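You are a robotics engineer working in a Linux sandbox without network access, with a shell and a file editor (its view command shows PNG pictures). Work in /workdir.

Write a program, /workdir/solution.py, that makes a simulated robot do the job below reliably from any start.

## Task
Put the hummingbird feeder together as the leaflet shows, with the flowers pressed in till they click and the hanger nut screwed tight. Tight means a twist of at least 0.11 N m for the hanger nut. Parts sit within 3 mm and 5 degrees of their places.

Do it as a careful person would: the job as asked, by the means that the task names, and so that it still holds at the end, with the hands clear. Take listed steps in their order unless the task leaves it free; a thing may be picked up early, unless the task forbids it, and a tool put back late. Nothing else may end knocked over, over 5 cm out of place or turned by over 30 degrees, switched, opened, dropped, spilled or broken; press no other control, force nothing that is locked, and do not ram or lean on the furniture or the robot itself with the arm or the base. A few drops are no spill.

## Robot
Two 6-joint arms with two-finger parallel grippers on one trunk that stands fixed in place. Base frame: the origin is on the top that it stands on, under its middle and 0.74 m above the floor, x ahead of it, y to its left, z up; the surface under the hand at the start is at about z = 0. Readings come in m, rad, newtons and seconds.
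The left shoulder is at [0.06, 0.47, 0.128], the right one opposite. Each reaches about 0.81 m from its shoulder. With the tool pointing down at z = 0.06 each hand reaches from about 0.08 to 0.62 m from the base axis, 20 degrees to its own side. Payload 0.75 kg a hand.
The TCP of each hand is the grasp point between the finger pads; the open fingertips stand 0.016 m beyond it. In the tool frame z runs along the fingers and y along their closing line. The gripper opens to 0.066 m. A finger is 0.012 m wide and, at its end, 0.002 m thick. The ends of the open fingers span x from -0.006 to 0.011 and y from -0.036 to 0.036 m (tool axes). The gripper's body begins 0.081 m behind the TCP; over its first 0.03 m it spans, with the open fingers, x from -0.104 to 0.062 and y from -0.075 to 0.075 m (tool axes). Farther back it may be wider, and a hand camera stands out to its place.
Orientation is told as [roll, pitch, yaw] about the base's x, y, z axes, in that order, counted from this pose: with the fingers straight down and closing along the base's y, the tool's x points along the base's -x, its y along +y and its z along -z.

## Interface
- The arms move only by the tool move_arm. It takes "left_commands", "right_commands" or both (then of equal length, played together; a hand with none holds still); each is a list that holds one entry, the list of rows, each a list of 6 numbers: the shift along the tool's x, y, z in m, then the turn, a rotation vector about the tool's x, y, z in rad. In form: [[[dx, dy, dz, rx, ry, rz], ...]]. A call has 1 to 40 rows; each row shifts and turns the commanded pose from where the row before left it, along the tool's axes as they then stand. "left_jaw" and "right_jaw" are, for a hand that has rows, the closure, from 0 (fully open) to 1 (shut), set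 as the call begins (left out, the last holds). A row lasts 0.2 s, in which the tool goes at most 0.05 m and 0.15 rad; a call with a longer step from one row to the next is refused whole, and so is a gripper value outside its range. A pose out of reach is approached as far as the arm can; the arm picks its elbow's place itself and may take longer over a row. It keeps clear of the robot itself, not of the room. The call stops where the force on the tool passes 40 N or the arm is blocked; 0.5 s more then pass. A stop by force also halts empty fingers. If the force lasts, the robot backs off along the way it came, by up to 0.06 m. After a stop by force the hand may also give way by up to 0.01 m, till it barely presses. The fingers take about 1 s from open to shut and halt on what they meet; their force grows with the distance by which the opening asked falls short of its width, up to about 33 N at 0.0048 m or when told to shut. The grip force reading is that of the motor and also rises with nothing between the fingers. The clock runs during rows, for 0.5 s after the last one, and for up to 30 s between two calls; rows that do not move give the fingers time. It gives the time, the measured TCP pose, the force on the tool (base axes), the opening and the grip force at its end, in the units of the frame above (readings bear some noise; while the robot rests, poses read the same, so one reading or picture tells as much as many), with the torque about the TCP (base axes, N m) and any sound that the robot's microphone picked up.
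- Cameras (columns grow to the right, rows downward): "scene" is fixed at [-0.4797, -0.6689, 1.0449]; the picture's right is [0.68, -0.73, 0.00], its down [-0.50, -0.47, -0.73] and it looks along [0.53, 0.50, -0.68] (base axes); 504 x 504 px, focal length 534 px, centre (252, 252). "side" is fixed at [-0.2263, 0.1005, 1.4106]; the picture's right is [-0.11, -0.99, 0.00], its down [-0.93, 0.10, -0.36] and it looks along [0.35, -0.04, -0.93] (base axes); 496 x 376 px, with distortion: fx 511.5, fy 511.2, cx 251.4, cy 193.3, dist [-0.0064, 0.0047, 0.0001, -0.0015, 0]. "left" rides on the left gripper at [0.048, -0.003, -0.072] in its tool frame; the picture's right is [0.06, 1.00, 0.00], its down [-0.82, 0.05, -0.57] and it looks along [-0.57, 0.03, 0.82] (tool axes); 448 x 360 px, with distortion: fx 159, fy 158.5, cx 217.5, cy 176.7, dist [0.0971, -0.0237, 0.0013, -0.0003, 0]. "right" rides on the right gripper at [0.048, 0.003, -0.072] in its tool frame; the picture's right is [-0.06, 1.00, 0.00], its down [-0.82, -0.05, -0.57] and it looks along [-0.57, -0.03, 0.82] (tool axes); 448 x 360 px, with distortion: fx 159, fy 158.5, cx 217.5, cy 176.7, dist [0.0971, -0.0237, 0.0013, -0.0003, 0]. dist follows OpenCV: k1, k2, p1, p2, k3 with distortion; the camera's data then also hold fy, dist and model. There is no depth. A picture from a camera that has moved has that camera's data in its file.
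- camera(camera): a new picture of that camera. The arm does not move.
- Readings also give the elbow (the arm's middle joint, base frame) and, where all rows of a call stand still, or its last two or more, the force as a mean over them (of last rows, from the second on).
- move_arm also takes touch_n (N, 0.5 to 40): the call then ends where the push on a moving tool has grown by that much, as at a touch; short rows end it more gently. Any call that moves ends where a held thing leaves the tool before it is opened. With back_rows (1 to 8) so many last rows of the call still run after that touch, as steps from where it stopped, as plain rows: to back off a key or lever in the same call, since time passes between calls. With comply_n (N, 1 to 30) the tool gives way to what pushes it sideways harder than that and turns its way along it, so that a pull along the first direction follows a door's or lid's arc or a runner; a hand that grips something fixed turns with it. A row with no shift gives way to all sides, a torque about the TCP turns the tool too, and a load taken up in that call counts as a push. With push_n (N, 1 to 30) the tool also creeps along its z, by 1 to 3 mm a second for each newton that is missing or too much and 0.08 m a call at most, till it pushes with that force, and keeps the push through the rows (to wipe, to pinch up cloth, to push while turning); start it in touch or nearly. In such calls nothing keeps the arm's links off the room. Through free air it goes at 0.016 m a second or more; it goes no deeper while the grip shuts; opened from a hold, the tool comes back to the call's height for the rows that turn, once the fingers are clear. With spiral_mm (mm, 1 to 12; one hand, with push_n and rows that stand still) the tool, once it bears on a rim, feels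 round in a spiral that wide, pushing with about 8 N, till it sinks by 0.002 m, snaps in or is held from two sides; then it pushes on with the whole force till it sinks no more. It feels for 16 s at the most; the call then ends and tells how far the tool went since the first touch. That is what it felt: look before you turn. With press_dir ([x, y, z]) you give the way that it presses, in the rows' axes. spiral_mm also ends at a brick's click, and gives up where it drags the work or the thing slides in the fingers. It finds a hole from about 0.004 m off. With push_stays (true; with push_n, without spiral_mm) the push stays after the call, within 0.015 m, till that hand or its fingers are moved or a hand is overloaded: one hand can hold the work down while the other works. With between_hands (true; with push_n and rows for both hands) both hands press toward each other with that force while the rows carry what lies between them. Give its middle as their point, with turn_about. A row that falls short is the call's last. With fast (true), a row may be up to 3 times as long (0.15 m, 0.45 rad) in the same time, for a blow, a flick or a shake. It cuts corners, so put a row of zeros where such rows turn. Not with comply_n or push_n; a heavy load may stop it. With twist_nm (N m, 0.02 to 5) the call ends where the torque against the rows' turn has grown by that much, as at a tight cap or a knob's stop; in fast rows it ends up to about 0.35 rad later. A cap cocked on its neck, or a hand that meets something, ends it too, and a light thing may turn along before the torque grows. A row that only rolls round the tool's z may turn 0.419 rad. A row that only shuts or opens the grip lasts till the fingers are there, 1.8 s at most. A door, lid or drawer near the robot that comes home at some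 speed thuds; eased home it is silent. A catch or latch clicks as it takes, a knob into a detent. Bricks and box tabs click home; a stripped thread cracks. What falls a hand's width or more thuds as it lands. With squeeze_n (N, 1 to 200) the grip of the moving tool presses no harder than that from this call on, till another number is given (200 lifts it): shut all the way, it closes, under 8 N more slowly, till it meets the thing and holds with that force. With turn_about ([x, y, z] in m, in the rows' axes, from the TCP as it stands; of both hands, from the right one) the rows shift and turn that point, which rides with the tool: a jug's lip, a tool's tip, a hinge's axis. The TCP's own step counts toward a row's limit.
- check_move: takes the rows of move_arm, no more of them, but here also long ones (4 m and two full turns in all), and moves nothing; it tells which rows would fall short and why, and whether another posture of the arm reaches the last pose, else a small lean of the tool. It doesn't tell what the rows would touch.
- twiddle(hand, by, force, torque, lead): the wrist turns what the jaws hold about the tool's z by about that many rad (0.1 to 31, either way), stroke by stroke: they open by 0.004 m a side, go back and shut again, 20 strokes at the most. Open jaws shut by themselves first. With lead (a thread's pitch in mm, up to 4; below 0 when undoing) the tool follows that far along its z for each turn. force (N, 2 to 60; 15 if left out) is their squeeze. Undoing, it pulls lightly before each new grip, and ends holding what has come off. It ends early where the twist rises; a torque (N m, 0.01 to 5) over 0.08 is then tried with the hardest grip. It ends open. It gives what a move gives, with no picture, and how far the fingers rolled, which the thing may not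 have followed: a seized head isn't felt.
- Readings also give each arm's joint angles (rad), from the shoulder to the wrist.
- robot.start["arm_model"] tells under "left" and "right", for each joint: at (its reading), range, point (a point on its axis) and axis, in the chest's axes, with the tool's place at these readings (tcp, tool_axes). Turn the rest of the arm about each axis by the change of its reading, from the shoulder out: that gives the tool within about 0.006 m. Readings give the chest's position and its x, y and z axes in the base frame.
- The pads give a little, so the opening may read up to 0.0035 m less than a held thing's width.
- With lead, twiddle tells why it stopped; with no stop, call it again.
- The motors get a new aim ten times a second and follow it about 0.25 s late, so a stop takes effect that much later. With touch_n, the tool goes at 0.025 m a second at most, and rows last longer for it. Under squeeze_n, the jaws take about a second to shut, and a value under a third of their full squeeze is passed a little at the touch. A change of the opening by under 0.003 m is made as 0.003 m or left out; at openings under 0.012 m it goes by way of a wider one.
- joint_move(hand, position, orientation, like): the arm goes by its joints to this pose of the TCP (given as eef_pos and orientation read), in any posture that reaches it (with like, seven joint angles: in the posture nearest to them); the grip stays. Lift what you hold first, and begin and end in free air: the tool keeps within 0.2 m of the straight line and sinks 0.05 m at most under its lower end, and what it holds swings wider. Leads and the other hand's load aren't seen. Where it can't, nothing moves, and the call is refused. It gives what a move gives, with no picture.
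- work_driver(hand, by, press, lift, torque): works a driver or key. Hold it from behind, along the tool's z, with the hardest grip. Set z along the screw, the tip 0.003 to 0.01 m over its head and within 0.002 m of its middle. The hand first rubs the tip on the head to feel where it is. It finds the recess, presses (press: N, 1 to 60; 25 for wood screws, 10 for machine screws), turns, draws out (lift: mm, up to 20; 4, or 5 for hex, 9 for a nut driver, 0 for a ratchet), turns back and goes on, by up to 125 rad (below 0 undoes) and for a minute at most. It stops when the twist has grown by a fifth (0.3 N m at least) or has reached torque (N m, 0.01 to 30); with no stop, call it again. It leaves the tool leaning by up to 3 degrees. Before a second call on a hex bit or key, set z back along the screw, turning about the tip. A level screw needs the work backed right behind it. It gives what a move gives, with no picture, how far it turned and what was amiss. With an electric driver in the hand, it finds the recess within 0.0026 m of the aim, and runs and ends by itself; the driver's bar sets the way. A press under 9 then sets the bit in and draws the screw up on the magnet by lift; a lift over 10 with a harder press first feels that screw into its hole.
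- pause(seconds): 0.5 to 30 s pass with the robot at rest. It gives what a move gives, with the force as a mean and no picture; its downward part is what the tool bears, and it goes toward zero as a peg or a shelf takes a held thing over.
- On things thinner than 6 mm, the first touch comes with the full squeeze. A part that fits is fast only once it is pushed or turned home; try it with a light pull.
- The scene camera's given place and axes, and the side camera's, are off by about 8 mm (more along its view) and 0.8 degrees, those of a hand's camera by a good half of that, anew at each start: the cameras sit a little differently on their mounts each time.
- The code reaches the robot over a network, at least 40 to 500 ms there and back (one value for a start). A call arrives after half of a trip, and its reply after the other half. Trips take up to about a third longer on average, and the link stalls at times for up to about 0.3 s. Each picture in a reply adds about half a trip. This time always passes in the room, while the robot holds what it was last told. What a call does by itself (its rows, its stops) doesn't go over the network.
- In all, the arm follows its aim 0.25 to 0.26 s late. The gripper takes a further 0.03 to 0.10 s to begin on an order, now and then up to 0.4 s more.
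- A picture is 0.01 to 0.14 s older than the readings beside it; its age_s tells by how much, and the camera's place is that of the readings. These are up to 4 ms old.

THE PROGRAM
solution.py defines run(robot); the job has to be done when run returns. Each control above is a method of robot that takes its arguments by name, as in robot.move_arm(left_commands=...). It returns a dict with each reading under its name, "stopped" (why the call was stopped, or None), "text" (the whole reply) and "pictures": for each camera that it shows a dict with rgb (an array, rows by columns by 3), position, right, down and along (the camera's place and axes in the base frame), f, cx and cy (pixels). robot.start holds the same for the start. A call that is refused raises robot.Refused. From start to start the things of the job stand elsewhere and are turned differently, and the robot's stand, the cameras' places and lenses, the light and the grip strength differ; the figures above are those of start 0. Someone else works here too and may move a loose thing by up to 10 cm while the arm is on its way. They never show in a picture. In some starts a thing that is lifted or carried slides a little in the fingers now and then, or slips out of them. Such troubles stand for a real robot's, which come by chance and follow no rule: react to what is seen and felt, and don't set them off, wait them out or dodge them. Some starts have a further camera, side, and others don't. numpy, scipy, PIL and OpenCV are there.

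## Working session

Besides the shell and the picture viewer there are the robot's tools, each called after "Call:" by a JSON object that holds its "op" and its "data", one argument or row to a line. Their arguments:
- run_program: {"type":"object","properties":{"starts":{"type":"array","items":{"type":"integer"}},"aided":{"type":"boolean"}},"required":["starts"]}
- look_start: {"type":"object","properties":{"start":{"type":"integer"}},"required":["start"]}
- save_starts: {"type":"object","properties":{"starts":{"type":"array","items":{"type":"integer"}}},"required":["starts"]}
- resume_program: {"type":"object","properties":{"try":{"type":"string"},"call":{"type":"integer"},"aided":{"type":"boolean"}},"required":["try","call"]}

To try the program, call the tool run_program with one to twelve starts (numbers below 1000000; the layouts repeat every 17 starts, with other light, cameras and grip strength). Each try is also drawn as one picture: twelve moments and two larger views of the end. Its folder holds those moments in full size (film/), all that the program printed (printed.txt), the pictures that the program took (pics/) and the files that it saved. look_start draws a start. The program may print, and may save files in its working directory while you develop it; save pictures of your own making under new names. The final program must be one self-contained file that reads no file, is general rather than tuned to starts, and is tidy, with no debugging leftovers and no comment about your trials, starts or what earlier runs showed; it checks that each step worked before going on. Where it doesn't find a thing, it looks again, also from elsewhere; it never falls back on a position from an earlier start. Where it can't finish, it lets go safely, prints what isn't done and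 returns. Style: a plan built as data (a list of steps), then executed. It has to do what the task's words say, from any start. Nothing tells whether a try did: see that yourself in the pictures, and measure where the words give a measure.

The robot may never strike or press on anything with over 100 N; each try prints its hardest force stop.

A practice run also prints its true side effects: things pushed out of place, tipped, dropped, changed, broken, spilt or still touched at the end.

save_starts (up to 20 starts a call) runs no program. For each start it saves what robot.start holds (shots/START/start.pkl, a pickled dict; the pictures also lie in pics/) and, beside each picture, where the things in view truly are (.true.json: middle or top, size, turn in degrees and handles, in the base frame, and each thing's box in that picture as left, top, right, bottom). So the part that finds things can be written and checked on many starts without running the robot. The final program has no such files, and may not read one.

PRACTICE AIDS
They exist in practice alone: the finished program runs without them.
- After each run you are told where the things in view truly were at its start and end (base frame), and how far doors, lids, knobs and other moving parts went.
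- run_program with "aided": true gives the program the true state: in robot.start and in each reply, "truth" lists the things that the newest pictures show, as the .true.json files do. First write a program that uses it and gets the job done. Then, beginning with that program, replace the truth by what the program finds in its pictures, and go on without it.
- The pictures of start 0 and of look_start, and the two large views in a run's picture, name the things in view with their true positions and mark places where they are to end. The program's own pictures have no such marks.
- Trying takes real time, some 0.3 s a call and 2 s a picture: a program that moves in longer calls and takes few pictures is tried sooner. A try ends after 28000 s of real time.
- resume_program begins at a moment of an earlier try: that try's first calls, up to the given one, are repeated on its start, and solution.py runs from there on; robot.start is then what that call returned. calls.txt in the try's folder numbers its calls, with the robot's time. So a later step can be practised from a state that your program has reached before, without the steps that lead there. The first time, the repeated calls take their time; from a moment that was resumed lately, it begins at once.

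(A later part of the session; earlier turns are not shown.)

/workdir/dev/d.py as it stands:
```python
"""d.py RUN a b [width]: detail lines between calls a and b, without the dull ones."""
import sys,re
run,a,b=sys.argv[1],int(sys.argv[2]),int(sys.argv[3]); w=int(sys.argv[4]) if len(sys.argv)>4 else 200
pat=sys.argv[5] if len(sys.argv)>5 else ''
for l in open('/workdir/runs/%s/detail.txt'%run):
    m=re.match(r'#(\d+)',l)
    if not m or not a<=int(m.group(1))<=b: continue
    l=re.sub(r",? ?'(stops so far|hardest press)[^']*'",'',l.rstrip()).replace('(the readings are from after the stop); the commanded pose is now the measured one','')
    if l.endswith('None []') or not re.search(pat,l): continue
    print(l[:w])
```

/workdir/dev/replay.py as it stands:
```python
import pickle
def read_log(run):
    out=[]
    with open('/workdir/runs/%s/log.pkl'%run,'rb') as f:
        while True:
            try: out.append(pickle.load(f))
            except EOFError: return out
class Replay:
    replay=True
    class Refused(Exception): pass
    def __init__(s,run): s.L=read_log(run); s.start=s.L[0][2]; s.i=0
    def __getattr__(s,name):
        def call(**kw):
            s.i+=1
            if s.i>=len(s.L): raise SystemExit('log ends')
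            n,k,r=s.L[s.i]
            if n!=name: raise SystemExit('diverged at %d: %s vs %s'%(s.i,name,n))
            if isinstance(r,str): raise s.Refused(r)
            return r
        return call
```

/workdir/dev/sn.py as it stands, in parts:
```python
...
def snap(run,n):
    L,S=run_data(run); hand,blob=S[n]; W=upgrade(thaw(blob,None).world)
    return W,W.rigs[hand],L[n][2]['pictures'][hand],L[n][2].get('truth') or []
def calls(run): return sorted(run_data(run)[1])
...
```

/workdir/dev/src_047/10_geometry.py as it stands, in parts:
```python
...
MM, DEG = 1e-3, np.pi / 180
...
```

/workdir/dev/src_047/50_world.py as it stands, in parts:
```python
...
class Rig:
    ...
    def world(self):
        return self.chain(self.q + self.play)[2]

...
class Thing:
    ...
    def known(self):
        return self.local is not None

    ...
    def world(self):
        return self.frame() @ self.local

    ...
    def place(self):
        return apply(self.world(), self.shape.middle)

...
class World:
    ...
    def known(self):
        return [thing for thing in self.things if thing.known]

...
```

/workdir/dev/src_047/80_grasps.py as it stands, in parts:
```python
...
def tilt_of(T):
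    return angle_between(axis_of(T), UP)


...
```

```bash
cd /workdir/dev; cat src/80_grasps.py src/90_plan.py src/75_survey.py
```

```text
# ---------------------------------------------------------------- choosing grasps

SPINS, LEANS = np.arange(30) * 12 * DEG, np.arange(-30, 30) * 6 * DEG
SKEWS = np.array([0, 12, -12, 24, -24, 40, -40, 65, -65, 90]) * DEG
STAND_OFF, LIFT = 0.045, 0.045
ROD_TOP, THREAD = SHAPES['basin'].height, 0.018
NUT_HOME, PITCH = 0.182, 0.001
EASY = 2.45
HOPELESS = 2.2  # the distaste at which a posture isn't tried again


@dataclass
class Fit:
    """How a part is gripped and fitted, in m along its axis: the height of the grip, of its seat and of its bore's
    mouth, and how deep it plugs into the part below. In degrees: the hand's leans from that axis, and the tilt at
    which the part is set down halfway when it has to be turned over."""
    grip: float
    width: float
    seat: float = 0.0
    mouth: float = 0.0
    plug: float = 0.0
    leans: tuple = (-56, 48)
    halfway: float = 90


FITS = {
    'basin': Fit(0.187, 0.005),
    'cover': Fit(0.023, 0.056, seat=0.0199, mouth=0.0073, plug=0.0073, leans=(-50, 50)),
    'flower': Fit(0.0222, 0.0255, seat=0.0009, plug=0.012, leans=(-120, 120), halfway=84),
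    'tube': Fit(0.062, 0.05, seat=0.0315, plug=0.015),
    'stopper': Fit(0.012, 0.054, seat=0.1092, plug=0.0075, halfway=78),
    'shade': Fit(0.033, 0.0273, seat=0.119, mouth=0.007, leans=(-50, 50)),
    'moat': Fit(0.012, 0.0435, seat=0.16),
    'nut': Fit(0.01, 0.0277, seat=0.1878, plug=0.007, leans=(-1, 1)),
}


def tilt_of(T):
    return angle_between(axis_of(T), UP)


def squared(thing):
    """A loose part's pose, as upright or upside down as it is meant, or else with its y level."""
    T, tilt = thing.world(), tilt_of(thing.world())
    if np.sin(tilt) > 0.4:
        return pose(pos(T), turn(2, azimuth(axis_of(T))) @ turn(1, tilt))
    return pose(pos(T), swing(axis_of(T), UP * np.sign(np.cos(tilt))) @ rot(T))


def gripping(kind, frames, covered=0.0):
    """The tool's poses, by frame of the part and by lean from its axis; the fingertips stay off what it lies on,
    and above the height up to which it is covered."""
    R = rot(frames)[:, None] @ tool_axes(0, LEANS)
    tools = pose(apply(frames, UP * FITS[kind].grip)[:, None] - R @ (PAD * [kind != 'nut', 1, 1]), R)
    lowest = apply(tools, FINGER_ENDS)[..., 2].min(-1)
    floor = apply(frames, SHAPES[kind].hull)[..., 2].min(-1) + covered
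    floor += np.where(floor > 0.01, 0.0028, 0.0015)
    return shifted(tools, UP * np.maximum(floor[:, None] - lowest, 0)[..., None])


def spun(T):
    return T @ pose(R=turn(2, SPINS))


def backed(T, by=STAND_OFF):
    return T @ pose(-UP * by)


def opening_for(kind, play=0.012):
    return min(FITS[kind].width + play, FULL_OPENING)


def widest_opening(space, kind, T):
    """How far the fingers can open for a part on their way to a pose."""
    path = np.array([backed(T, by) for by in (0, 0.015, 0.03)])
    openings = [opening_for(kind, play) for play in (0.022, 0.017)]
    return next((wide for wide in openings if space.room(path, finger_balls(wide), table=False).min() > 0.004), opening_for(kind))


def rate(space, tools, heights, opening, usable=True, margin=1.0):
    """How good tool poses are to come down to from these heights and to back out of: up to 3, or -inf if they won't do.
    A camera under the fingers sees the work edge on, which counts against a pose."""
    pitch = np.arctan2(tools[..., 2, 0], -tools[..., 2, 2])
    usable = usable & (np.abs(tools[..., 2, 1]) < 0.35 - 0.2 * margin) & (np.abs(pitch) < (68 - 11 * margin) * DEG)
    merit = np.full(usable.shape, -np.inf)
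    T = tools[usable]
    path = np.stack([backed(T), T] + [shifted(T, UP * height) for height in heights], 1)
    q = space.rig.joints_for(path)
    reached = in_range(q, 0.04 * margin - 0.01).all(1) & (np.abs(np.diff(q, axis=1)) < 1.2).all((1, 2))
    reached &= space.rig.distaste(q).max(1) < HOPELESS
    usable[usable], q, path = reached, q[reached], path[reached]
    if len(q):
        body, fingers = space.arm_room(q).min(1), space.room(path, finger_balls(opening), table=False).min(1)
        ease = ramp(np.minimum(q - JOINT_LOW, JOINT_HIGH - q).min(1), 0, [0.3, 0.3, 0.4, 0.2, 0.5, 0.2]).prod(-1)
        merit[usable] = np.where((body > 0.006 * margin) & (fingers > 0.004 * margin),
                                 ramp(body, 0, 0.02) ** 0.5 + ramp(fingers, 0, 0.014) ** 0.5 + ease ** 0.5, -np.inf)
    return merit - 0.6 * ramp(-pitch, 0, 50 * DEG)


@dataclass
class Seat:
    """Poses in which a part may be let go, how far above them it starts to come down, and what counts against each."""
    frames: np.ndarray
    rise: float
    final: bool = True
    costs: np.ndarray = 0.0

    def rate(self, space, kind, tools, usable=True, margin=1.0):
        heights = np.linspace(0, self.rise, 2 + int(self.rise / 0.035))[1:]
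        return rate(space, tools, heights, opening_for(kind), usable, margin)

    def merits(self, world, rig, thing):
        """The merits of putting a part here, by the spin and the lean of its grasp; the cover keeps its turn to the basin."""
        low, high = np.array(FITS[thing.kind].leans) * DEG
        merit = self.rate(Space(world, rig, [thing], parked=True), thing.kind, gripping(thing.kind, self.frames),
                          (LEANS > low) & (LEANS < high) | (not self.final))
        period = len(SPINS) // 5 if thing.kind == 'cover' and self.final else 1
        return np.tile(merit.reshape(-1, period, len(LEANS)).max(0), (len(SPINS) // period, 1))


@dataclass
class Shift:
    """A move of the whole feeder, hung from its rod: a shift over the table and a turn."""
    by: np.ndarray
    spin: float
    rise = 0.02

    def motions(self, centre, shares):
        return pose(centre + shares * self.by, turn(2, shares[:, 0] * self.spin)) @ pose(-centre)

    def merits(self, world, rig, basin):
        motions = self.motions(basin.place(), np.linspace(0, 1, 7)[:, None])
        tools = motions[:, None, None] @ gripping('basin', spun(squared(basin)), basin.covered(world))
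        smooth = (np.abs(np.diff(rig.joints_for(tools), axis=0)) < 0.9).all((0, -1))
        space = Space(world, rig, basin.with_riders(world), parked=True)
        room = space.room(motions @ basin.world(), filling(basin.shape), table=False)
        free = room.min() > min(room[0] - 0.002, 0.015)
        return rate(space, tools, [self.rise], opening_for('basin'), smooth & free).min(0)


def pick_merits(world, rig, thing, frame):
    """The tool's poses for taking a part that lies in this frame, by spin and lean, and their merits."""
    tools = gripping(thing.kind, spun(frame), thing.covered(world))
    return tools, rate(Space(world, rig, [thing], parked=True), tools, [LIFT], opening_for(thing.kind))


def best_pick(world, thing, seat):
    """The merit, the hand and the tool's pose that take a part to a seat in one go, if any; near at hand is better.
    With no seat the part is only to be got out of a tight spot, askew if need be."""
    best, middle = (-np.inf, None, None), thing.place()
    for (hand, rig), skew in product(world.rigs.items(), [0] if seat else SKEWS):
        tools, picks = pick_merits(world, rig, thing, pose(middle, turn(2, skew)) @ pose(-middle) @ squared(thing))
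        if np.isfinite(picks).any():
            merit = picks + (seat.merits(world, rig, thing) if seat else -abs(skew)) - rig.effort(rig.joints_for(backed(tools)))
            if merit.max() > best[0]:
                best = merit.max(), hand, tools[np.unravel_index(merit.argmax(), merit.shape)]
    return best


def free_spots(world, thing, count=10):
    """Roomy places on the table, well apart from each other."""
    P = level_grid([0.1, -0.42], [0.52, 0.43], 0.02, 0.012).reshape(-1, 3)
    space = Space(world, world.rigs['left'], [thing], parked=True)
    room = np.minimum.reduce([space.gap(P + thing.shape.radius * side, table=False) for side in COMPASS])
    spots = []
    for k in np.argsort(-np.minimum(room, 0.05) + 0.05 * np.linalg.norm(P - [0.25, 0, 0], axis=1)):
        if room[k] > 0.018 and all(np.linalg.norm(P[k] - spot) > 0.07 for spot in spots):
            spots.append(P[k])
    return spots[:count]


def best_stopover(world, thing, seat):
    """The first of the fewest seats on the table by way of which a part gets upright and into the right hand, if any."""
    shape, rigs, ways = thing.shape, world.rigs.values(), [np.eye(3)]
    if not any(np.isfinite(pick_merits(world, rig, thing, squared(thing))[1]).any() for rig in rigs):
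        return None
    if tilt_of(thing.world()) > 25 * DEG:
        ways += list(turn(2, SPINS[::5]) @ turn(1, FITS[thing.kind].halfway * DEG))
    stops = [(Seat(spun(shape.resting(spot, R)), LIFT, final=False), shape.resting(spot, shape.settled(R)))
             for spot in free_spots(world, thing) for R in ways]
    picks = np.array([[pick_merits(world, rig, thing, frame)[1].max(0) for rig in rigs] for frame in [squared(thing)] + [s[1] for s in stops]])
    puts = np.array([[end.merits(world, rig, thing).max(0) for rig in rigs] for end in [seat] + [s[0] for s in stops]])
    hop = (picks[:, None] + puts).max((2, 3)) - 8
    onward = hop[1:, 0]
    for _ in range(2):
        onward = np.maximum(onward, (hop[1:, 1:] + onward).max(1, initial=-np.inf))
    total = hop[0, 1:] + onward
    return stops[total.argmax()][0] if np.isfinite(total).any() else None


def seat_of(world, kind):
    """Where a part goes on the feeder."""
    if kind == 'flower':
        cover = world['cover'].world()
        holes = [cover @ pose(np.r_[hole * MM, FITS[kind].seat]) for hole in fivefold(48)]
        taken = [pos(flower.world()) for flower in world.all_of(kind) if flower.holder is world['cover']]
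        return Seat(np.concatenate([spun(T) for T in holes if all(np.linalg.norm(pos(T) - p) > 0.02 for p in taken)]), 0.027)
    height = FITS[kind].seat
    return Seat(spun(world['basin'].world() @ pose(UP * height, turn(2, -FIFTH / 4))), ROD_TOP + 0.012 - height)


def seat_under(world, thing):
    """The pose that a held part will have in the seat that it hangs over."""
    frames, T = seat_of(world, thing.kind).frames, thing.world()
    return frames[np.argmin(np.linalg.norm((pos(frames) - pos(T))[:, :2], axis=1) - 0.01 * frames[:, :3, 0] @ T[:3, 0])]


def rims(kind):
    """The heights over its seat at which a part can catch on its way down: the rod's tip and shoulder, and the last rim."""
    fit = FITS[kind]
    rod = [ROD_TOP - fit.mouth - fit.seat - less for less in (0, THREAD)] if kind not in ('flower', 'tube', 'nut') else []
    return rod + [fit.plug] * (fit.plug > 0)


def seated(thing):
    """Whether a part is down in its seat, by what was felt and seen of it."""
    seat = NUT_HOME if thing.kind == 'nut' else FITS[thing.kind].seat
    return isinstance(thing.holder, Thing) and abs(pos(thing.local)[2] - seat) < 0.0035 and tilt_of(thing.local) < 6 * DEG


def on_rod(world, thing):
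    return np.linalg.norm((pos(thing.world()) - pos(world['basin'].world()))[:2]) < 0.012 and thing.kind not in ('basin', 'flower')


def landings(world, thing):
    """The holders and the poses on them in which a part that has slipped may have stayed on the feeder."""
    holder = world['cover' if thing.kind == 'flower' else 'basin']
    if thing is holder or np.linalg.norm((thing.place() - holder.place())[:2]) > 0.1:
        return []
    seats = inv(holder.world()) @ seat_of(world, thing.kind).frames[::len(SPINS)]
    return [(holder, shifted(seat, UP * height)) for seat in seats for height in [0] + rims(thing.kind)[-2:]]


def spare_seat(world, thing):
    """Places on the table for a part that is held: upright, or as it hangs in a hand that points more or less down."""
    shape, spots = thing.shape, free_spots(world, thing, 7)
    ways = [np.eye(3), *tool_axes(0, np.arange(-48, 49, 12) * DEG) @ rot(thing.local)]
    frames = np.array([shape.resting(spot, turn(2, spin) @ R) for R in ways for spot in spots for spin in SPINS[::2]]).reshape(-1, 4, 4)
    tips = apply(frames @ inv(thing.local), FINGER_ENDS)[..., 2].min(-1)
    costs = [4 * angle_between(R[:, 2], shape.settled(R)[:, 2]) + (R[2, 2] < 0.9) for R in ways]
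    return Seat(shifted(frames, UP * np.maximum(0.0015 - tips, 0)[:, None]), LIFT, False, np.repeat(costs, len(frames) // len(ways)))


def view_joints(space, point, far):
    """Free joint angles from which a hand's camera sees a point, at about a distance, over its fingers."""
    rig = space.rig
    R = np.concatenate([tool_axes(SPINS[::2], pitch * DEG) for pitch in (-20, 5, 30)])
    q = rig.joints_for(pose(point - R @ apply(rig.eye(), unit(np.array([0, -0.35, 1])) * far), R))
    q = q[in_range(q, 0.08)]
    return q[space.clearance(q, finger_balls(FULL_OPENING)) > 0.025]


def best_shift(world, thing, enough):
    """A move of the feeder that makes a part and its seat easy to reach, unless their merit is enough as it stands."""
    basin, at, rigs = world['basin'], world['basin'].local, world.rigs.values()

    def ease(shift):
        basin.local = shift.motions(pos(at), np.ones((1, 1)))[0] @ at
        picks = np.array([pick_merits(world, rig, thing, squared(thing))[1].max() for rig in rigs])
        puts = np.array([seat_of(world, thing.kind).merits(world, rig, thing).max() for rig in rigs])
        basin.local = at
        return (puts - np.clip(2.5 - picks, 0, 0.7) * (thing.kind != 'nut')).max() if np.isfinite(picks).any() else -np.inf

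    now = ease(Shift(np.zeros(3), 0))
    if now > enough or thing.floor() > 0.018:
        return None
    shifts = [Shift(np.zeros(3), spin * DEG) for spin in (72, -72, 105, -105, 40, -40) if thing.kind == 'flower']
    shifts += [Shift(far * heading(way), 0) for far in (0.025, 0.045, 0.07, 0.1, 0.14) for way in np.arange(2, 11) * 30 * DEG]
    best = max(now + 0.2, 0), None
    for shift in shifts:
        merit = ease(shift)
        if merit > best[0] and best_pick(world, basin, shift)[0] > 3.3:
            best = merit, shift
            if merit > EASY + 0.1 * (thing.kind == 'nut'):
                break
    return best[1]
# ---------------------------------------------------------------- the plan

@dataclass
class Step:
    """Something to do, and a test of whether it is done; with no test, it is done once it has gone through."""
    name: str
    do: Callable
    done: Callable = None
    tries: int = 8
    needed: bool = True


def stacking(kind, name):
    return Step(name, lambda job: job.stack(kind), lambda job: job.world[kind].done)


PLAN = [
    Step('find the parts', Job.look_round, tries=2),
    stacking('cover', 'put the cover on the basin'),
    *[Step(f'press in flower {k} of 5', Job.plant, lambda job, k=k: job.planted() >= k) for k in range(1, 6)],
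    stacking('tube', 'put the tube into the collar'),
    stacking('stopper', 'put the stopper into the tube'),
    stacking('shade', 'put the rain shade on'),
    Step('move the feeder within reach from above', Job.make_room, tries=2, needed=False),
    stacking('moat', 'put the ant moat on'),
    Step('screw the hanger nut tight', Job.screw, lambda job: job.world['nut'].done),
    Step('look the feeder over', Job.inspect, tries=2, needed=False),
]


def attempt(action, *arguments):
    """Whether an action goes through without a setback."""
    try:
        action(*arguments)
    except Setback as setback:
        print(f'Setback: {setback}')
        return False
    return True


def carry_out(job, step):
    job.start_afresh()
    for _ in range(step.tries):
        through = attempt(step.do, job)
        if not through:
            any(attempt(job.recover) for _ in range(3))
        if step.done(job) if step.done else through:
            return True
    return False


def run(robot):
    job = Job(robot)
    for k, step in enumerate(PLAN):
        if not carry_out(job, step) and step.needed:
            attempt(job.clear_hands)
            print('Not done:', '; '.join(left.name for left in PLAN[k:] if left.needed))
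            return
    astray = [thing.kind for thing in job.world.things if not (thing.sure if thing.kind == 'basin' else seated(thing))]
    print(f'Not seen in place: {", ".join(astray)}' if astray else 'The feeder is put together.')
# ---------------------------------------------------------------- looking round

# Poses of the right hand (x, y, z in m; yaw, pitch, roll in degrees), mirrored for the left.
SURVEY = [(0.30, -0.10, 0.27, 25, 0, 0), (0.24, -0.13, 0.26, 150, 10, 15), (0.17, -0.27, 0.24, 185, 5, -10),
          (0.27, -0.43, 0.24, 95, 20, 25), (0.40, -0.40, 0.25, 15, 0, -20), (0.42, -0.27, 0.27, -60, 25, 20),
          (0.30, -0.22, 0.25, -95, 30, 0), (0.33, -0.24, 0.25, 40, -10, 20)]
CELL = 0.003
RACK, LEAFLET, LEAFLET_LEAN = (0.056, 0.226, 0.022), (0.193, 0.42, 0.265), 23 * DEG


def survey_joints(rig):
    side = 1 if rig.hand == 'right' else -1
    x, y, z, yaw, pitch, roll = np.array(SURVEY).T
    R = turn(2, side * yaw * DEG) @ turn(0, side * roll * DEG) @ tool_axes(0, pitch * DEG)
    return solve_joints(rig.shoulder, pose(np.c_[x, side * y, z], R))


def level_grid(low, high, step, z=0.0):
    return np.stack(np.meshgrid(*(np.arange(a, b, step) for a, b in zip(low, high)), [z], indexing='ij'), -1)[:, :, 0]


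def top_view(world, views, z):
    """The points of a level plane, and how pale they look on the whole where no part stands."""
    P = level_grid(TABLE_LOW, TABLE_HIGH, CELL, z)
    total, weights = np.zeros((2,) + P.shape[:2])
    for camera, picture in views:
        C = apply(inv(camera), P)
        uv = picture.lens.project(C)
        weight = picture.free(uv) / (C * C).sum(-1)
        total, weights = total + weight * sample(np.float32(ramp(picture.pale, 0, 0.2)), uv), weights + weight
    for place, radius in [(t.place(), t.shape.radius + 0.006) for t in world.known()] + [(np.zeros(3), 0.07)]:
        total[np.linalg.norm((P - place)[..., :2], axis=-1) < radius] = 0
    return P, np.float32(total / (weights + 1e-9))


def best_patch(P, pale, size, yaws, open_behind=False):
    """The pose at which a pale rectangle stands out best from what is round it, and how well it does."""
    offsets, found = level_grid([-0.252] * 2, [0.2535] * 2, CELL), []
    for yaw in yaws:
        X = offsets @ turn(2, yaw)
        beyond = np.abs(X[..., :2]) - np.array(size[:2]) / 2
        out = beyond.max(-1)
        inside, ring = out < 0, (out > 0.004) & (out < 0.022) & ~(open_behind & (X[..., 0] > 0))
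        sides, ends = ring & (beyond[..., 1] < 0), ring & (beyond[..., 0] < 0)
        kernel = inside / inside.sum() - 0.75 * sides / sides.sum() - 0.25 * ends / ends.sum()
        score = cv2.filter2D(pale, -1, np.float32(kernel), borderType=cv2.BORDER_CONSTANT)
        found.append((score.max(), pose(P.reshape(-1, 3)[score.argmax()] * [1, 1, 0], turn(2, yaw))))
    return max(found, key=lambda item: item[0])


def find_fixtures(world, views):
    """Finds the leaflet by its foot and the rack by its top."""
    world.fixtures.clear()
    score, T = best_patch(*top_view(world, views, 0.0), (0.03, LEAFLET[1]), np.arange(-40, 41, 1.5) * DEG, open_behind=True)
    if score > 0.15:
        world.fixtures['leaflet'] = Fixture(T @ pose([LEAFLET[0] / 2 - 0.015, 0, 0]), *LEAFLET, LEAFLET_LEAN)
    P, pale = top_view(world, views, RACK[2])
    pale[(np.abs(P[..., 1]) > 0.54) | (P[..., 0] > 0.62) | (P[..., 0] < 0.03)] = 0
    for fixture in world.fixtures.values():
        pale[fixture.distance(P) < 0.03] = 0
    score, T = best_patch(P, pale, RACK, np.arange(-90, 90, 2) * DEG)
    if score > 0.15:
        world.fixtures['rack'] = Fixture(T, *RACK)


def review(world, shots):
    """Goes through the pictures again with the arms' errors as they are now known, and finds the fixtures in them."""
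    views = []
    for rig, data in shots:
        picture = world.observe(rig, data)
        views.append((rig.camera(), picture))
    find_fixtures(world, views)


def forget_drawings(world):
    """Forgets parts that seem to lie under the leaflet, since they are only drawn on it; true if there were any."""
    leaflet = world.fixtures.get('leaflet')
    drawings = [thing for thing in world.known() if leaflet and leaflet.distance(thing.place()) < 0.03]
    for thing in drawings:
        thing.forget()
    return bool(drawings)
```

```bash
cd /workdir/dev; cat src/70_arm.py; cat t73.py at.py
```

```text
# ---------------------------------------------------------------- moving an arm

USUAL_SAG, USUAL_SLACK = np.array([[0, -11, -10, 0, 0, 0], [7, 8, 9, 4, 5, 7]]) * 1e-3
STIFFNESS, ELBOW = np.array([43, 290, 240, 10, 37, 10]), 2
CARE = np.array([1, 1, 0.6, 0.04, 0.04, 0.02])  # how much shifts and turns of the tool count against each other


class Setback(Exception):
    """A step didn't work out and may be tried again."""


class Arm:
    """Steers one arm in its joints, each of which trails its aim by a friction lag that is learnt on the way."""

    def __init__(self, robot, world, hand):
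        self.robot, self.world, self.hand, self.rig = robot, world, hand, world.rigs[hand]
        self.reply, self.aim, self.synced, self.picture = robot.start, self.rig.q.copy(), False, None
        self.sag, self.slack, self.sounds = USUAL_SAG.copy(), USUAL_SLACK.copy(), ''

    @property
    def q(self):
        return self.rig.q

    @property
    def tool(self):
        return self.rig.world()

    @property
    def load(self):
        return next((thing for thing in self.world.known() if thing.holder is self.rig), None)

    def reading(self, name):
        return self.reply[f'{self.hand}_{name}']

    def take(self, reply):
        """Takes in the robot's reply; false if the arm didn't get through its rows."""
        self.reply, self.rig.play, self.rig.q = reply, np.zeros(6), read_joints(reply, self.hand)
        self.rig.read(read_tool(reply, self.hand))
        self.rig.opening = self.reading('grip_width')
        self.sounds += ' '.join(line for line in reply['text'].lower().splitlines() if 'sound' in line or 'hear' in line)
        short = 'out of reach' in reply['text']
        if short:
            self.rig.shun(1.5)
        if reply['stopped'] or short:
            self.aim, self.synced = self.q.copy(), False
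            return False
        return True

    def send(self, aims, jaw=None, **options):
        """Commands the poses of these joint angles, a row each; false if the robot stopped on the way."""
        for first in range(0, len(aims), 40):
            part = aims[first:first + 40]
            T = linkage(self.rig.shoulder, np.r_[[self.aim], part])[2]
            steps = inv(T[:-1]) @ T[1:]
            options[self.hand + '_commands'] = [np.c_[pos(steps), log_rot(rot(steps))].round(9).tolist()]
            if jaw is not None:
                options[self.hand + '_jaw'] = float(np.clip(jaw, 0, 1))
            try:
                reply = self.robot.move_arm(**options)
            except self.robot.Refused as refusal:
                raise Setback(f'a move was refused: {refusal}') from None
            self.aim = part[-1].copy()
            if not self.take(reply):
                return False
        return True

    def wait(self, rows=1, **options):
        return self.send(np.tile(self.aim, (rows, 1)), **options)

    def sync(self):
        """Makes the commanded pose known again after a stop, by commanding the present pose outright."""
        q = self.q.copy()
        T = linkage(self.rig.shoulder, q)[2]
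        try:
            reply = self.robot.joint_move(hand=self.hand, position=pos(T).tolist(), like=np.insert(q * mirror(self.hand), 2, 0).tolist(),
                                          orientation=Rotation.from_matrix(rot(T) @ TOOL_DOWN).as_euler('xyz').tolist())
        except self.robot.Refused:
            return
        self.aim, self.synced = q, True
        self.take(reply)

    def steer(self, targets, lead=1.0, free=True, **options):
        """Leads the joints through these angles, with each aim ahead by the lag for the way that the joint turns.
        A move that isn't free may end on something, and teaches the lags only if it gets down to its end."""
        lag = np.clip(self.aim - self.q, self.sag - self.slack, self.sag + self.slack)
        way, turned_at, aims = np.zeros(6), self.q.copy(), []
        for target, later in zip(targets, np.r_[targets[1:], targets[-1:]]):
            moving = np.abs(later - turned_at) > 0.0012
            way, turned_at = np.where(moving, np.sign(later - turned_at), way), np.where(moving, later, turned_at)
            aims.append(target + np.where(way != 0, self.sag + way * self.slack * lead, lag))
        done = self.send(subdivide(self.rig.shoulder, self.aim, np.array(aims)), **options)
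        if done and (free or np.diff(pos(self.rig.chain(np.array([targets[-1], self.q]))[2])[:, 2]) < 0.0015):
            short = np.clip(targets[-1] - self.q, -0.012, 0.012) * (way != 0)
            self.sag = np.clip(self.sag + 0.4 * short, USUAL_SAG - 0.02, USUAL_SAG + 0.02)
            self.slack = np.clip(self.slack + 0.1 * short * way, 0.4 * USUAL_SLACK, 2 * USUAL_SLACK)
        return done

    def miss(self, goal, point=np.zeros(3)):
        """The shift and the turn that would take a point of the tool to where a goal pose has it."""
        return np.r_[apply(goal, point) - apply(self.tool, point), log_rot(rot(goal) @ rot(self.tool).T)]

    def near(self, goal, far, angle):
        off = self.miss(goal)
        return np.linalg.norm(off[:3]) < far and np.linalg.norm(off[3:]) < angle

    def correct(self, goal, point, free=True):
        """A small step that takes a point of the tool to its place, with as little motion of the joints as will do.
        The elbow moves in jerks, so it keeps still unless it has more than a jerk to go."""
        points, axes, T = self.rig.chain(self.q)
        J = twists(axes, points - apply(T, point)) * CARE[:, None]
        step = damped(J, self.miss(goal, point) * CARE)
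        if abs(step[ELBOW]) < 0.02:
            step = damped(J * (np.arange(6) != ELBOW), self.miss(goal, point) * CARE)
        if not self.steer((self.q + step)[None], lead=0.9, free=free):
            raise Setback(f'the {self.hand} hand met something')

    def settle(self, goal, within, point, tries=3):
        for _ in range(tries):
            if np.linalg.norm(self.miss(goal, point) * CARE) > within:
                self.correct(goal, point)

    def sink(self, level, point, depth):
        """Lowers a point of the tool to a depth under a level pose, in small steps that also correct its drift;
        gives the pose in which something began to bear it, if anything did."""
        aim = height = lowest = -self.miss(level, point)[2]
        touch, least = self.tool, self.reading('force')[2]
        while height > -depth:
            aim = min(aim, height) - 0.002
            self.correct(shifted(level, UP * aim), point, free=False)
            height, force = -self.miss(level, point)[2], self.reading('force')[2]
            if height < lowest - 0.0007 and height - aim < 0.012:
                lowest, touch, least = height, self.tool, min(least, force)
            elif force > max(4.5, least + 1.5) or height - aim > 0.009:
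                return touch
        return None

    def line(self, goal, step=0.012, **options):
        """Moves the tool straight to a pose, about a step a row and gently at the end."""
        T = self.tool
        spin = log_rot(rot(goal) @ rot(T).T)
        share = easing(max(np.linalg.norm(pos(goal) - pos(T)) / step, np.linalg.norm(spin) / 0.1))
        targets = self.rig.joints_for(pose(pos(T) + share * (pos(goal) - pos(T)), exp_rot(share * spin) @ rot(T)), self.q)
        room = Space(self.world, self.rig).arm_room(np.r_[[self.q], targets])
        if room.min() < min(room[0], 0) - 0.006:
            raise Setback(f'the {self.hand} arm has no room')
        return self.steer(targets, **options)

    def press(self, force, point, about=None):
        """Has a point of the tool push down with a force, by the joints' stiffness; about are the joint angles to keep to."""
        q = self.q if about is None else about
        points, axes, T = self.rig.chain(q)
        give = -force * np.cross(axes, apply(T, point) - points)[:, 2] / STIFFNESS
        aim = q + self.sag + give + self.slack * np.clip(give / self.slack, -1, 1)
        return self.send(subdivide(self.rig.shoulder, self.aim, np.linspace(self.aim, aim, 4)[1:]))

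    def roll(self, angle):
        """Turns the last joint alone; gives the torque that this joint then bears."""
        turned = self.aim + np.eye(6)[5] * angle
        if not self.send(np.linspace(self.aim, turned, 2 + int(abs(angle) / 0.4))[1:]):
            raise Setback(f'the {self.hand} wrist was stopped')
        return -axis_of(read_tool(self.reply, self.hand)) @ self.reading('ft_torque')

    def open(self, opening=FULL_OPENING):
        for _ in range(4):
            if self.rig.opening < opening - 0.003:
                self.wait(2 + int((opening - self.rig.opening) / 0.015), jaw=1 - opening / FULL_OPENING)

    def shut(self):
        self.wait(3 + int(self.rig.opening / 0.02), jaw=1)

    def balls(self):
        """The fingers and their load."""
        balls, load = finger_balls(self.rig.opening), self.load
        if load is None:
            return balls
        inside = filling(load.shape)
        return np.r_[balls, np.c_[apply(load.local, inside[:, :3]), inside[:, 3]]]

    def filled(self, kind):
        """Whether the fingers stand as far apart as they do on such a part."""
        return max(FITS[kind].width - 0.006, 0.001) < self.rig.opening < FITS[kind].width + 0.003

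    def travel(self, q, **options):
        """Goes round all obstacles to these joint angles."""
        if not self.synced:
            self.sync()
        route = find_route(Space(self.world, self.rig), self.q, q, self.balls())
        if route is None:
            raise Setback(f'the {self.hand} arm has no free way')
        pace = 0.035 if self.load else 0.05
        for a, b in zip(route, route[1:]):
            share = easing(max(np.linalg.norm((b - a) * JOINT_LEVERS) / pace, np.abs(b - a).max() / 0.14))
            if not self.steer(a + share * (b - a), **options):
                raise Setback(f'the {self.hand} arm was stopped on its way')

    def snap(self):
        """A picture from the hand's camera, once the arm is at rest."""
        self.wait()
        data = self.robot.camera(camera=self.hand)['pictures'][self.hand]
        self.rig.note_mount(read_tool(self.reply, self.hand), told_pose(data))
        return data

    def look(self):
        self.picture = self.world.observe(self.rig, self.snap())
        return self.picture


def damped(J, wanted):
    return np.linalg.solve(J.T @ J + 1e-4 * np.eye(6), J.T @ wanted)


def easing(steps):
    """Shares of a way, about so many steps long, that slow down towards its end."""
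    pace = np.r_[0.5, np.ones(int(steps)), [0.5, 0.2] if steps > 1 else []]
    return np.cumsum(pace)[:, None] / pace.sum()


def subdivide(shoulder, first, aims):
    """Puts in rows wherever a step would be longer than the robot takes."""
    aims = np.r_[[first], aims]
    T = linkage(shoulder, aims)[2]
    steps = inv(T[:-1]) @ T[1:]
    counts = 1 + np.maximum(np.linalg.norm(pos(steps), axis=1) / 0.046, np.linalg.norm(log_rot(rot(steps)), axis=1) / 0.138).astype(int)
    return np.concatenate([np.linspace(a, b, count + 1)[1:] for a, b, count in zip(aims, aims[1:], counts)])


from sn import *
import at
G2,J=at.state_at('045_start107',635); blob=G2['freeze'](J)
J=thaw(blob,None); W=J.world; nut=W['nut']; rig=W.rigs['right']
for r in W.rigs.values(): r.shunned=[]
seat=seat_of(W,'nut')
for k in range(4):
    m,h,T=best_pick(W,nut,seat); tgt=seat
    if not h: tgt=best_stopover(W,nut,seat); m,h,T=best_pick(W,nut,tgt)
    print(k,m,h,None if tgt is None else (tgt.final,pos(tgt.frames[0]).round(3),round(tilt_of(tgt.frames[0])/DEG)),None if T is None else (rig.joints_for(T).round(2),round(np.arctan2(T[2,0],-T[2,2])/DEG),round(Space(W,rig).arm_room(rig.joints_for(T)),4)))
    if T is None: break
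    if k: rig.q=rig.joints_for(backed(T,.015))
    rig.shun(4.4)
"""at.py RUN N : replays a run's own program offline and freezes its state after call N (the run's own numbering)."""
import sys, os, io, contextlib
from replay import *
def state_at(run, n, quiet=True):
    src=open('/workdir/runs/%s/solution.py'%run).read()
    src=src.replace("            self.aim = part[-1].copy()\n            if not self.take(self.robot.move_arm(**options)):","            reply = self.robot.move_arm(**options)\n            self.aim = part[-1].copy()\n            if not self.take(reply):")
    G={'__name__':'sol'}; exec(compile(src,'sol','exec'),G)
    R=Replay(run); R.L=R.L[:n+1]
    try:
        with contextlib.redirect_stdout(io.StringIO() if quiet else sys.stdout): G['run'](R)
    except BaseException as e:
        tb=e.__traceback__; J=None
        while tb:
            for v in tb.tb_frame.f_locals.values():
                if type(v).__name__=='Job': J=v
            tb=tb.tb_next
        print('stopped:',repr(e),R.i)
        return G,J
if __name__=='__main__':
    G,J=state_at(sys.argv[1],int(sys.argv[2]))
    open('/workdir/dev/cp.bin','wb').write(G['freeze'](J))
```

```bash
cd /workdir/dev; cat mksnaps.py sn.py build.py; ls /workdir/runs | tail -15; (timeout 560 python3 mksnaps.py 047_start117 > /tmp/m117.txt 2>&1 &) ; timeout 560 python3 mksnaps.py 047_start122 | tail -3; sleep 5; cat /tmp/m117.txt | tail -3
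```

```text
from rp import *
import pickle,sys,io,contextlib,types
for run in sys.argv[1:]:
    S={}
    def patch(G):
        A=G['Arm']; snap=A.snap
        def s(a):
            d=snap(a); S[a.robot.n]=(a.hand,G['freeze'](types.SimpleNamespace(world=a.world))); return d
        A.snap=s
    with contextlib.redirect_stdout(io.StringIO()): replay(run,107 if run=='026_start2' else 330 if run in('027_start6',) else None,patch)
    pickle.dump(S,open('/workdir/runs/%s/snaps.pkl'%run,'wb')); print(run,len(S),flush=True)
"""Perception test bed: worlds as they stood before each look of a run, under the present source."""
import glob,pickle,functools,os
from replay import read_log
G={'__name__':'sol'}
exec(compile(''.join(open(f).read()+'\n' for f in sorted(glob.glob('/workdir/dev/%s/*.py'%os.environ.get('SRC','src'))))+open('/workdir/dev/rec.py').read()+open('/workdir/dev/viz.py').read()+open('/workdir/dev/exp/dbg.py').read().split('def wrap_method')[0],'sol','exec'),G)
globals().update({k:v for k,v in G.items() if not k.startswith('__')})
@functools.lru_cache(1)
def run_data(run):
    L=[x for x in read_log(run) if not isinstance(x[2],str)]
    S={}
    with open('/workdir/runs/%s/snaps.pkl'%run,'rb') as f:
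        while True:
            try: S.update(pickle.load(f))
            except EOFError: break
    return L,S
def upgrade(W):
    W.__dict__.setdefault('hints',{k:[] for k in SHAPES})
    for t in W.things:
        for k,v in Thing(t.kind,0).__dict__.items(): t.__dict__.setdefault(k,v)
    for r in W.rigs.values():
        for k,v in (('shunned',[]),): r.__dict__.setdefault(k,list(v))
    return W
def snap(run,n):
    L,S=run_data(run); hand,blob=S[n]; W=upgrade(thaw(blob,None).world)
    return W,W.rigs[hand],L[n][2]['pictures'][hand],L[n][2].get('truth') or []
def calls(run): return sorted(run_data(run)[1])
def truth_at(run,n): return run_data(run)[0][n][2].get('truth') or []
def runs(pat='0*'): return sorted(p.split('/')[3] for p in glob.glob('/workdir/runs/%s/snaps.pkl'%pat))
def sheet(ims,cols,path='/tmp/a.png'):
    ims=list(ims); ims+=[np.zeros_like(ims[0])]*(-len(ims)%cols)
    cv2.imwrite(path,np.vstack([np.hstack(ims[k:k+cols]) for k in range(0,len(ims),cols)])[...,::-1])
def crop(im,uv,r,k,text=''):
    x,y=np.int32(np.array(uv)*k); im=np.pad(im,((r,r),(r,r),(0,0)))[max(y,0):max(y,0)+2*r,max(x,0):max(x,0)+2*r].copy()
    im=np.pad(im,((0,2*r-im.shape[0]),(0,2*r-im.shape[1]),(0,0)))
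    cv2.putText(im,text,(2,12),0,.42,(255,255,255),1,cv2.LINE_AA); return im
import sys, glob, base64
parts=[open(f).read() for f in sorted(glob.glob('/workdir/dev/src/*.py'))]
text=''.join(p.rstrip('\n')+('\n\n' if i==0 else '\n\n\n') for i,p in enumerate(parts)).rstrip('\n')+'\n'
if len(sys.argv)>1:
    text+='\n\n'+open('/workdir/dev/rec.py').read()+open('/workdir/dev/viz.py').read()
    if len(sys.argv)>2: text+='\nBLOB = base64.b64decode(%r)\n'%base64.b64encode(open(sys.argv[2],'rb').read())
    else: text+='\nBLOB = None\n'
    text+=open('/workdir/dev/exp/dbg.py').read()+open('/workdir/dev/exp/%s.py'%sys.argv[1]).read()
compile(text,'solution.py','exec')
open('/workdir/solution.py','w').write(text); print(len(text.splitlines()),'lines')
046_start1
046_start2
046_start3
047_start107
047_start112
047_start113
047_start114
047_start115
047_start116
047_start117
047_start118
047_start119
047_start120
047_start121
047_start122
047_start122 114
```

```bash
cd /workdir/dev; cat /tmp/m117.txt; cat > t74.py <<'E'
from sn import *
import sys
run=sys.argv[1]
for n in calls(run):
    W,rig,data,truth=snap(run,n)
    if n<int(sys.argv[2]) or n>int(sys.argv[3]): continue
    print(n,rig.hand,' | '.join('%s%s %s t%d m%d j%.2f'%(t.kind[:2],'' if t.holder is None else '^',(t.place()*1000).round().astype(int),tilt_of(t.world())/DEG,t.misses,min(t.judged_from,9)) for t in W.known() if t.kind in sys.argv[4].split(',') and not t.done))
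E
python3 t74.py 047_start117 0 400 nut,flower | awk 'NR<24 || NR%8==0' | cut -c1-330; cat /workdir/runs/047_start117/printed.txt | tail -30 | cut -c1-300
```

```text
#144 Setback: the flower can't be got at
#348 Setback: the flower can't be got at
#348 Setback: the flower can't be got at
#348 Setback: the flower can't be got at
#348 Setback: the flower can't be got at
#348 Setback: the flower can't be got at
#348 Setback: the flower can't be got at
#348 Setback: the flower can't be got at
#348 Setback: the flower can't be got at
Not done: press in flower 5 of 5; put the tube into the collar; put the stopper into the tube; put the rain shade on; put the ant moat on; screw the hanger nut tightTraceback (most recent call last):
  File "/workdir/dev/t74.py", line 4, in <module>
    for n in calls(run):
             ~~~~~^^^^^
  File "/workdir/dev/sn.py", line 26, in calls
    def calls(run): return sorted(run_data(run)[1])
                                  ~~~~~~~~^^^^^
  File "/workdir/dev/sn.py", line 11, in run_data
    with open('/workdir/runs/%s/snaps.pkl'%run,'rb') as f:
         ~~~~^^^^^^^^^^^^^^^^^^^^^^^^^^^^^^^^^^^^^^^
FileNotFoundError: [Errno 2] No such file or directory: '/workdir/runs/047_start117/snaps.pkl'
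```

```bash
cd /workdir/dev; sleep 45; ps aux | grep mksn | head -3; cat /tmp/m117.txt; ls /workdir/runs/047_start117/; python3 t74.py 047_start117 0 400 nut,flower | awk 'NR<24 || NR%8==0' | cut -c1-330
```

```text
agent     8511  0.0  0.0   7696  3280 ?        S    11:13   0:00 timeout 560 python3 mksnaps.py 047_start117
agent     8567  0.0  0.0   4320  2648 ?        S    11:17   0:00 grep mksn
calls.txt
cp_00.bin
cp_01.bin
cp_02.bin
cp_03.bin
cp_04.bin
cp_05.bin
cp_06.bin
detail.txt
film
film.png
log.pkl
pics
printed.txt
solution.py
v0059_left.jpg
v0065_left.jpg
v0068_left.jpg
v0072_left.jpg
v0103_left.jpg
v0109_left.jpg
v0115_left.jpg
v0119_left.jpg
v0123_left.jpg
v0139_left.jpg
v0144_left.jpg
v0147_left.jpg
v0154_left.jpg
v0158_left.jpg
v0161_left.jpg
v0182_left.jpg
v0203_left.jpg
v0223_left.jpg
v0237_left.jpg
v0242_right.jpg
v0257_right.jpg
v0261_right.jpg
v0264_right.jpg
v0288_right.jpg
v0292_left.jpg
v0300_left.jpg
v0308_left.jpg
v0312_right.jpg
v0318_right.jpg
v0322_right.jpg
v0326_right.jpg
v0348_right.jpgTraceback (most recent call last):
  File "/workdir/dev/t74.py", line 4, in <module>
    for n in calls(run):
             ~~~~~^^^^^
  File "/workdir/dev/sn.py", line 26, in calls
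    def calls(run): return sorted(run_data(run)[1])
                                  ~~~~~~~~^^^^^
  File "/workdir/dev/sn.py", line 11, in run_data
    with open('/workdir/runs/%s/snaps.pkl'%run,'rb') as f:
         ~~~~^^^^^^^^^^^^^^^^^^^^^^^^^^^^^^^^^^^^^^^
FileNotFoundError: [Errno 2] No such file or directory: '/workdir/runs/047_start117/snaps.pkl'
```

```bash
cd /workdir/dev; python3 d.py 047_start117 0 400 260 'look|Setb|MISS|approach|grip' | head -70
```

```text
#59 look left w65.9 co0.93 MISS fl?
#65 look left w56.5 ba0.92 co0.86 MISS fl? cover@left p[-11.5   0.8  27.3] tilt 0.6 az -15 spin 15.3 sup 0.86/0.72 TRUE [372, 386, 56] foot 0.042 tilt 1
#68 look left w56.5 ba0.90 co0.78 st0.97 fl0.77 MISS fl? cover@left p[-11.2   0.8  27.2] tilt 0.5 az -128 spin 15.1 sup 0.78/0.72 TRUE [321, 327, 139] foot 0.125 tilt 0
#72 look left w56.5 co0.83 sh1.00 st0.97 tu0.90 nu0.62 fl0.68 MISS fl? cover@left p[-11.5   0.8  27.4] tilt 0.2 az -82 spin 15.1 sup 0.83/0.72 TRUE [341, 129, 219] foot 0.205 tilt 1
#103 look left w65.9 ba0.87 co0.94 fl0.82 MISS fl?
#109 look left w48.1 ba0.71 co0.91 st0.96 fl0.91 MISS fl?
#115 look left w25.2 ba0.79 st0.92 fl0.91 MISS fl? flower@left p[-10.7   0.3  30.2] tilt 0.5 az 39 spin -24.2 sup 0.91/0.83 TRUE [185, 148, 57] foot 0.045 tilt 0
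#119 look left w25.2 ba0.92 co0.88 st0.65 fl0.92 MISS fl? flower@left p[-10.3   0.3  29.8] tilt 0.2 az -137 spin -24.7 sup 0.92/0.80 TRUE [332, 176, 70] foot 0.057 tilt 1
#123 look left w25.2 ba0.94 co0.92 fl0.94 MISS fl? flower@left p[-9.9  0.3 29.3] tilt 0.2 az -97 spin -24.7 sup 0.94/0.79 TRUE [361, 169, 59] foot 0.046 tilt 1
#139 look left w37.2 ba0.87 co0.91 fl0.98 MISS fl?
#144 look left w37.2 ba0.63 co0.90 sh1.00 mo0.92 fl0.94 fl0.91 fl0.90 MISS fl?
#144 SETBACK the flower can't be got at ['plant', 'bring', 'grip', 'g', 'approach']
#147 look left w47.3 nu0.61 fl0.96 fl0.73 MISS fl?
#154 look left w25.4 fl0.96 fl0.97 MISS fl? flower@left p[-12.4   0.2  30.3] tilt 1.6 az -112 spin 27.4 sup 0.97/0.73 TRUE [168, -119, 53] foot 0.04 tilt 1
#158 look left w25.2 ba0.91 co0.92 fl0.98 fl0.94 fl0.87 MISS  flower@left p[-12.6   0.3  31.2] tilt 0.5 az 86 spin 28.4 sup 0.94/0.63 TRUE [280, 130, 70] foot 0.057 tilt 1
#161 look left w25.2 ba0.84 co0.89 fl0.87 fl0.91 fl0.85 MISS  flower@left p[-12.8   0.8  32.7] tilt 1.3 az 153 spin 28.0 sup 0.91/0.82 TRUE [297, 104, 61] foot 0.048 tilt 1
#182 look left w25.2 ba0.90 co0.89 fl0.81 fl0.83 fl0.96 MISS  flower@left p[-13.2   0.7  33.5] tilt 0.3 az -160 spin 28.3 sup 0.83/0.82 TRUE [294, 104, 52] foot 0.039 tilt 0
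#203 look left w25.2 ba0.84 co0.87 fl0.93 fl0.84 fl0.88 MISS  flower@left p[-13.3   0.6  33.9] tilt 0.3 az -116 spin 28.4 sup 0.84/0.80 TRUE [296, 104, 50] foot 0.038 tilt 1
#223 look left w25.2 ba0.89 co0.86 fl0.86 fl0.82 fl0.83 MISS  flower@left p[-13.5   0.6  34.4] tilt 0.7 az -129 spin 28.5 sup 0.82/0.82 TRUE [296, 106, 52] foot 0.039 tilt 1
#237 look left w37.4 ba0.73 co0.88 fl0.82 fl0.82 MISS
#242 look right w48.1 ba0.61 co0.86 sh1.00 fl0.90 MISS
#257 look right w25.6 ba0.63 co0.89 fl0.99 MISS  flower@right p[-7.3  0.4 26.8] tilt 1.5 az 56 spin -8.4 sup 0.99/0.74 TRUE [507, 23, 48] foot 0.035 tilt 2
#261 look right w25.6 ba0.95 co0.81 fl0.94 fl0.97 fl0.95 MISS  flower@right p[-7.6  0.7 27.8] tilt 0.5 az -168 spin -8.5 sup 0.95/0.80 TRUE [375, 81, 68] foot 0.055 tilt 2
#264 look right w25.6 ba0.95 co0.89 fl0.90 fl0.91 fl0.91 MISS  flower@right p[-7.7  0.9 28.3] tilt 0.6 az 168 spin -8.6 sup 0.91/0.82 TRUE [345, 79, 58] foot 0.045 tilt 2
#288 look right w37.6 ba0.89 co0.82 fl0.83 fl1.00 fl0.97 MISS
#292 look left w27.3 ba0.57 co0.90 sh1.00 fl0.94 fl0.91 fl0.65 MISS
#300 look left w4.8 ba0.77 co0.88 fl0.94 fl0.78 fl0.70 fl0.56 MISS mo basin@left p[ 22.7   0.8 195.7] tilt 0.9 az -86 spin 11.5 sup 0.77/0.82 TRUE [339, 129, 115] foot 0.016 tilt 1
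#308 look left w16.8 ba0.59 co0.91 fl0.96 fl0.85 fl0.78 fl0.59 MISS mo
#312 look right w47.5 mo0.96 fl0.89 fl0.80 MISS nu
#318 look right w24.6 fl0.94 fl0.90 MISS nu flower@right p[-11.1  -0.   27.7] tilt 0.4 az -170 spin -9.0 sup 0.94/0.72 TRUE [315, -203, 58] foot 0.046 tilt 1
#322 look right w24.6 ba0.89 co0.92 fl0.99 fl0.86 fl0.97 fl0.85 MISS nu flower@right p[-12.1  -0.1  29. ] tilt 0.5 az 35 spin -8.2 sup 0.86/0.65 TRUE [275, 134, 63] foot 0.051 tilt 1
#326 look right w24.6 ba0.92 co0.90 fl0.97 fl0.84 fl0.99 fl0.94 MISS nu flower@right p[-12.4  -0.1  30. ] tilt 0.5 az -103 spin -8.2 sup 0.84/0.81 TRUE [290, 107, 57] foot 0.044 tilt 1
#348 look right w37.6 ba0.81 co0.89 fl0.97 fl0.96 fl0.97 fl0.95 MISS nu
#348 SETBACK the flower can't be got at ['plant', 'bring', 'grip', 'g', 'approach']
#348 SETBACK the flower can't be got at ['plant', 'bring', 'grip', 'g', 'approach']
#348 SETBACK the flower can't be got at ['plant', 'bring', 'grip', 'g', 'approach']
#348 SETBACK the flower can't be got at ['plant', 'bring', 'grip', 'g', 'approach']
#348 SETBACK the flower can't be got at ['plant', 'bring', 'grip', 'g', 'approach']
#348 SETBACK the flower can't be got at ['plant', 'bring', 'grip', 'g', 'approach']
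#348 SETBACK the flower can't be got at ['plant', 'bring', 'grip', 'g', 'approach']
#348 SETBACK the flower can't be got at ['plant', 'bring', 'grip', 'g', 'approach']
```

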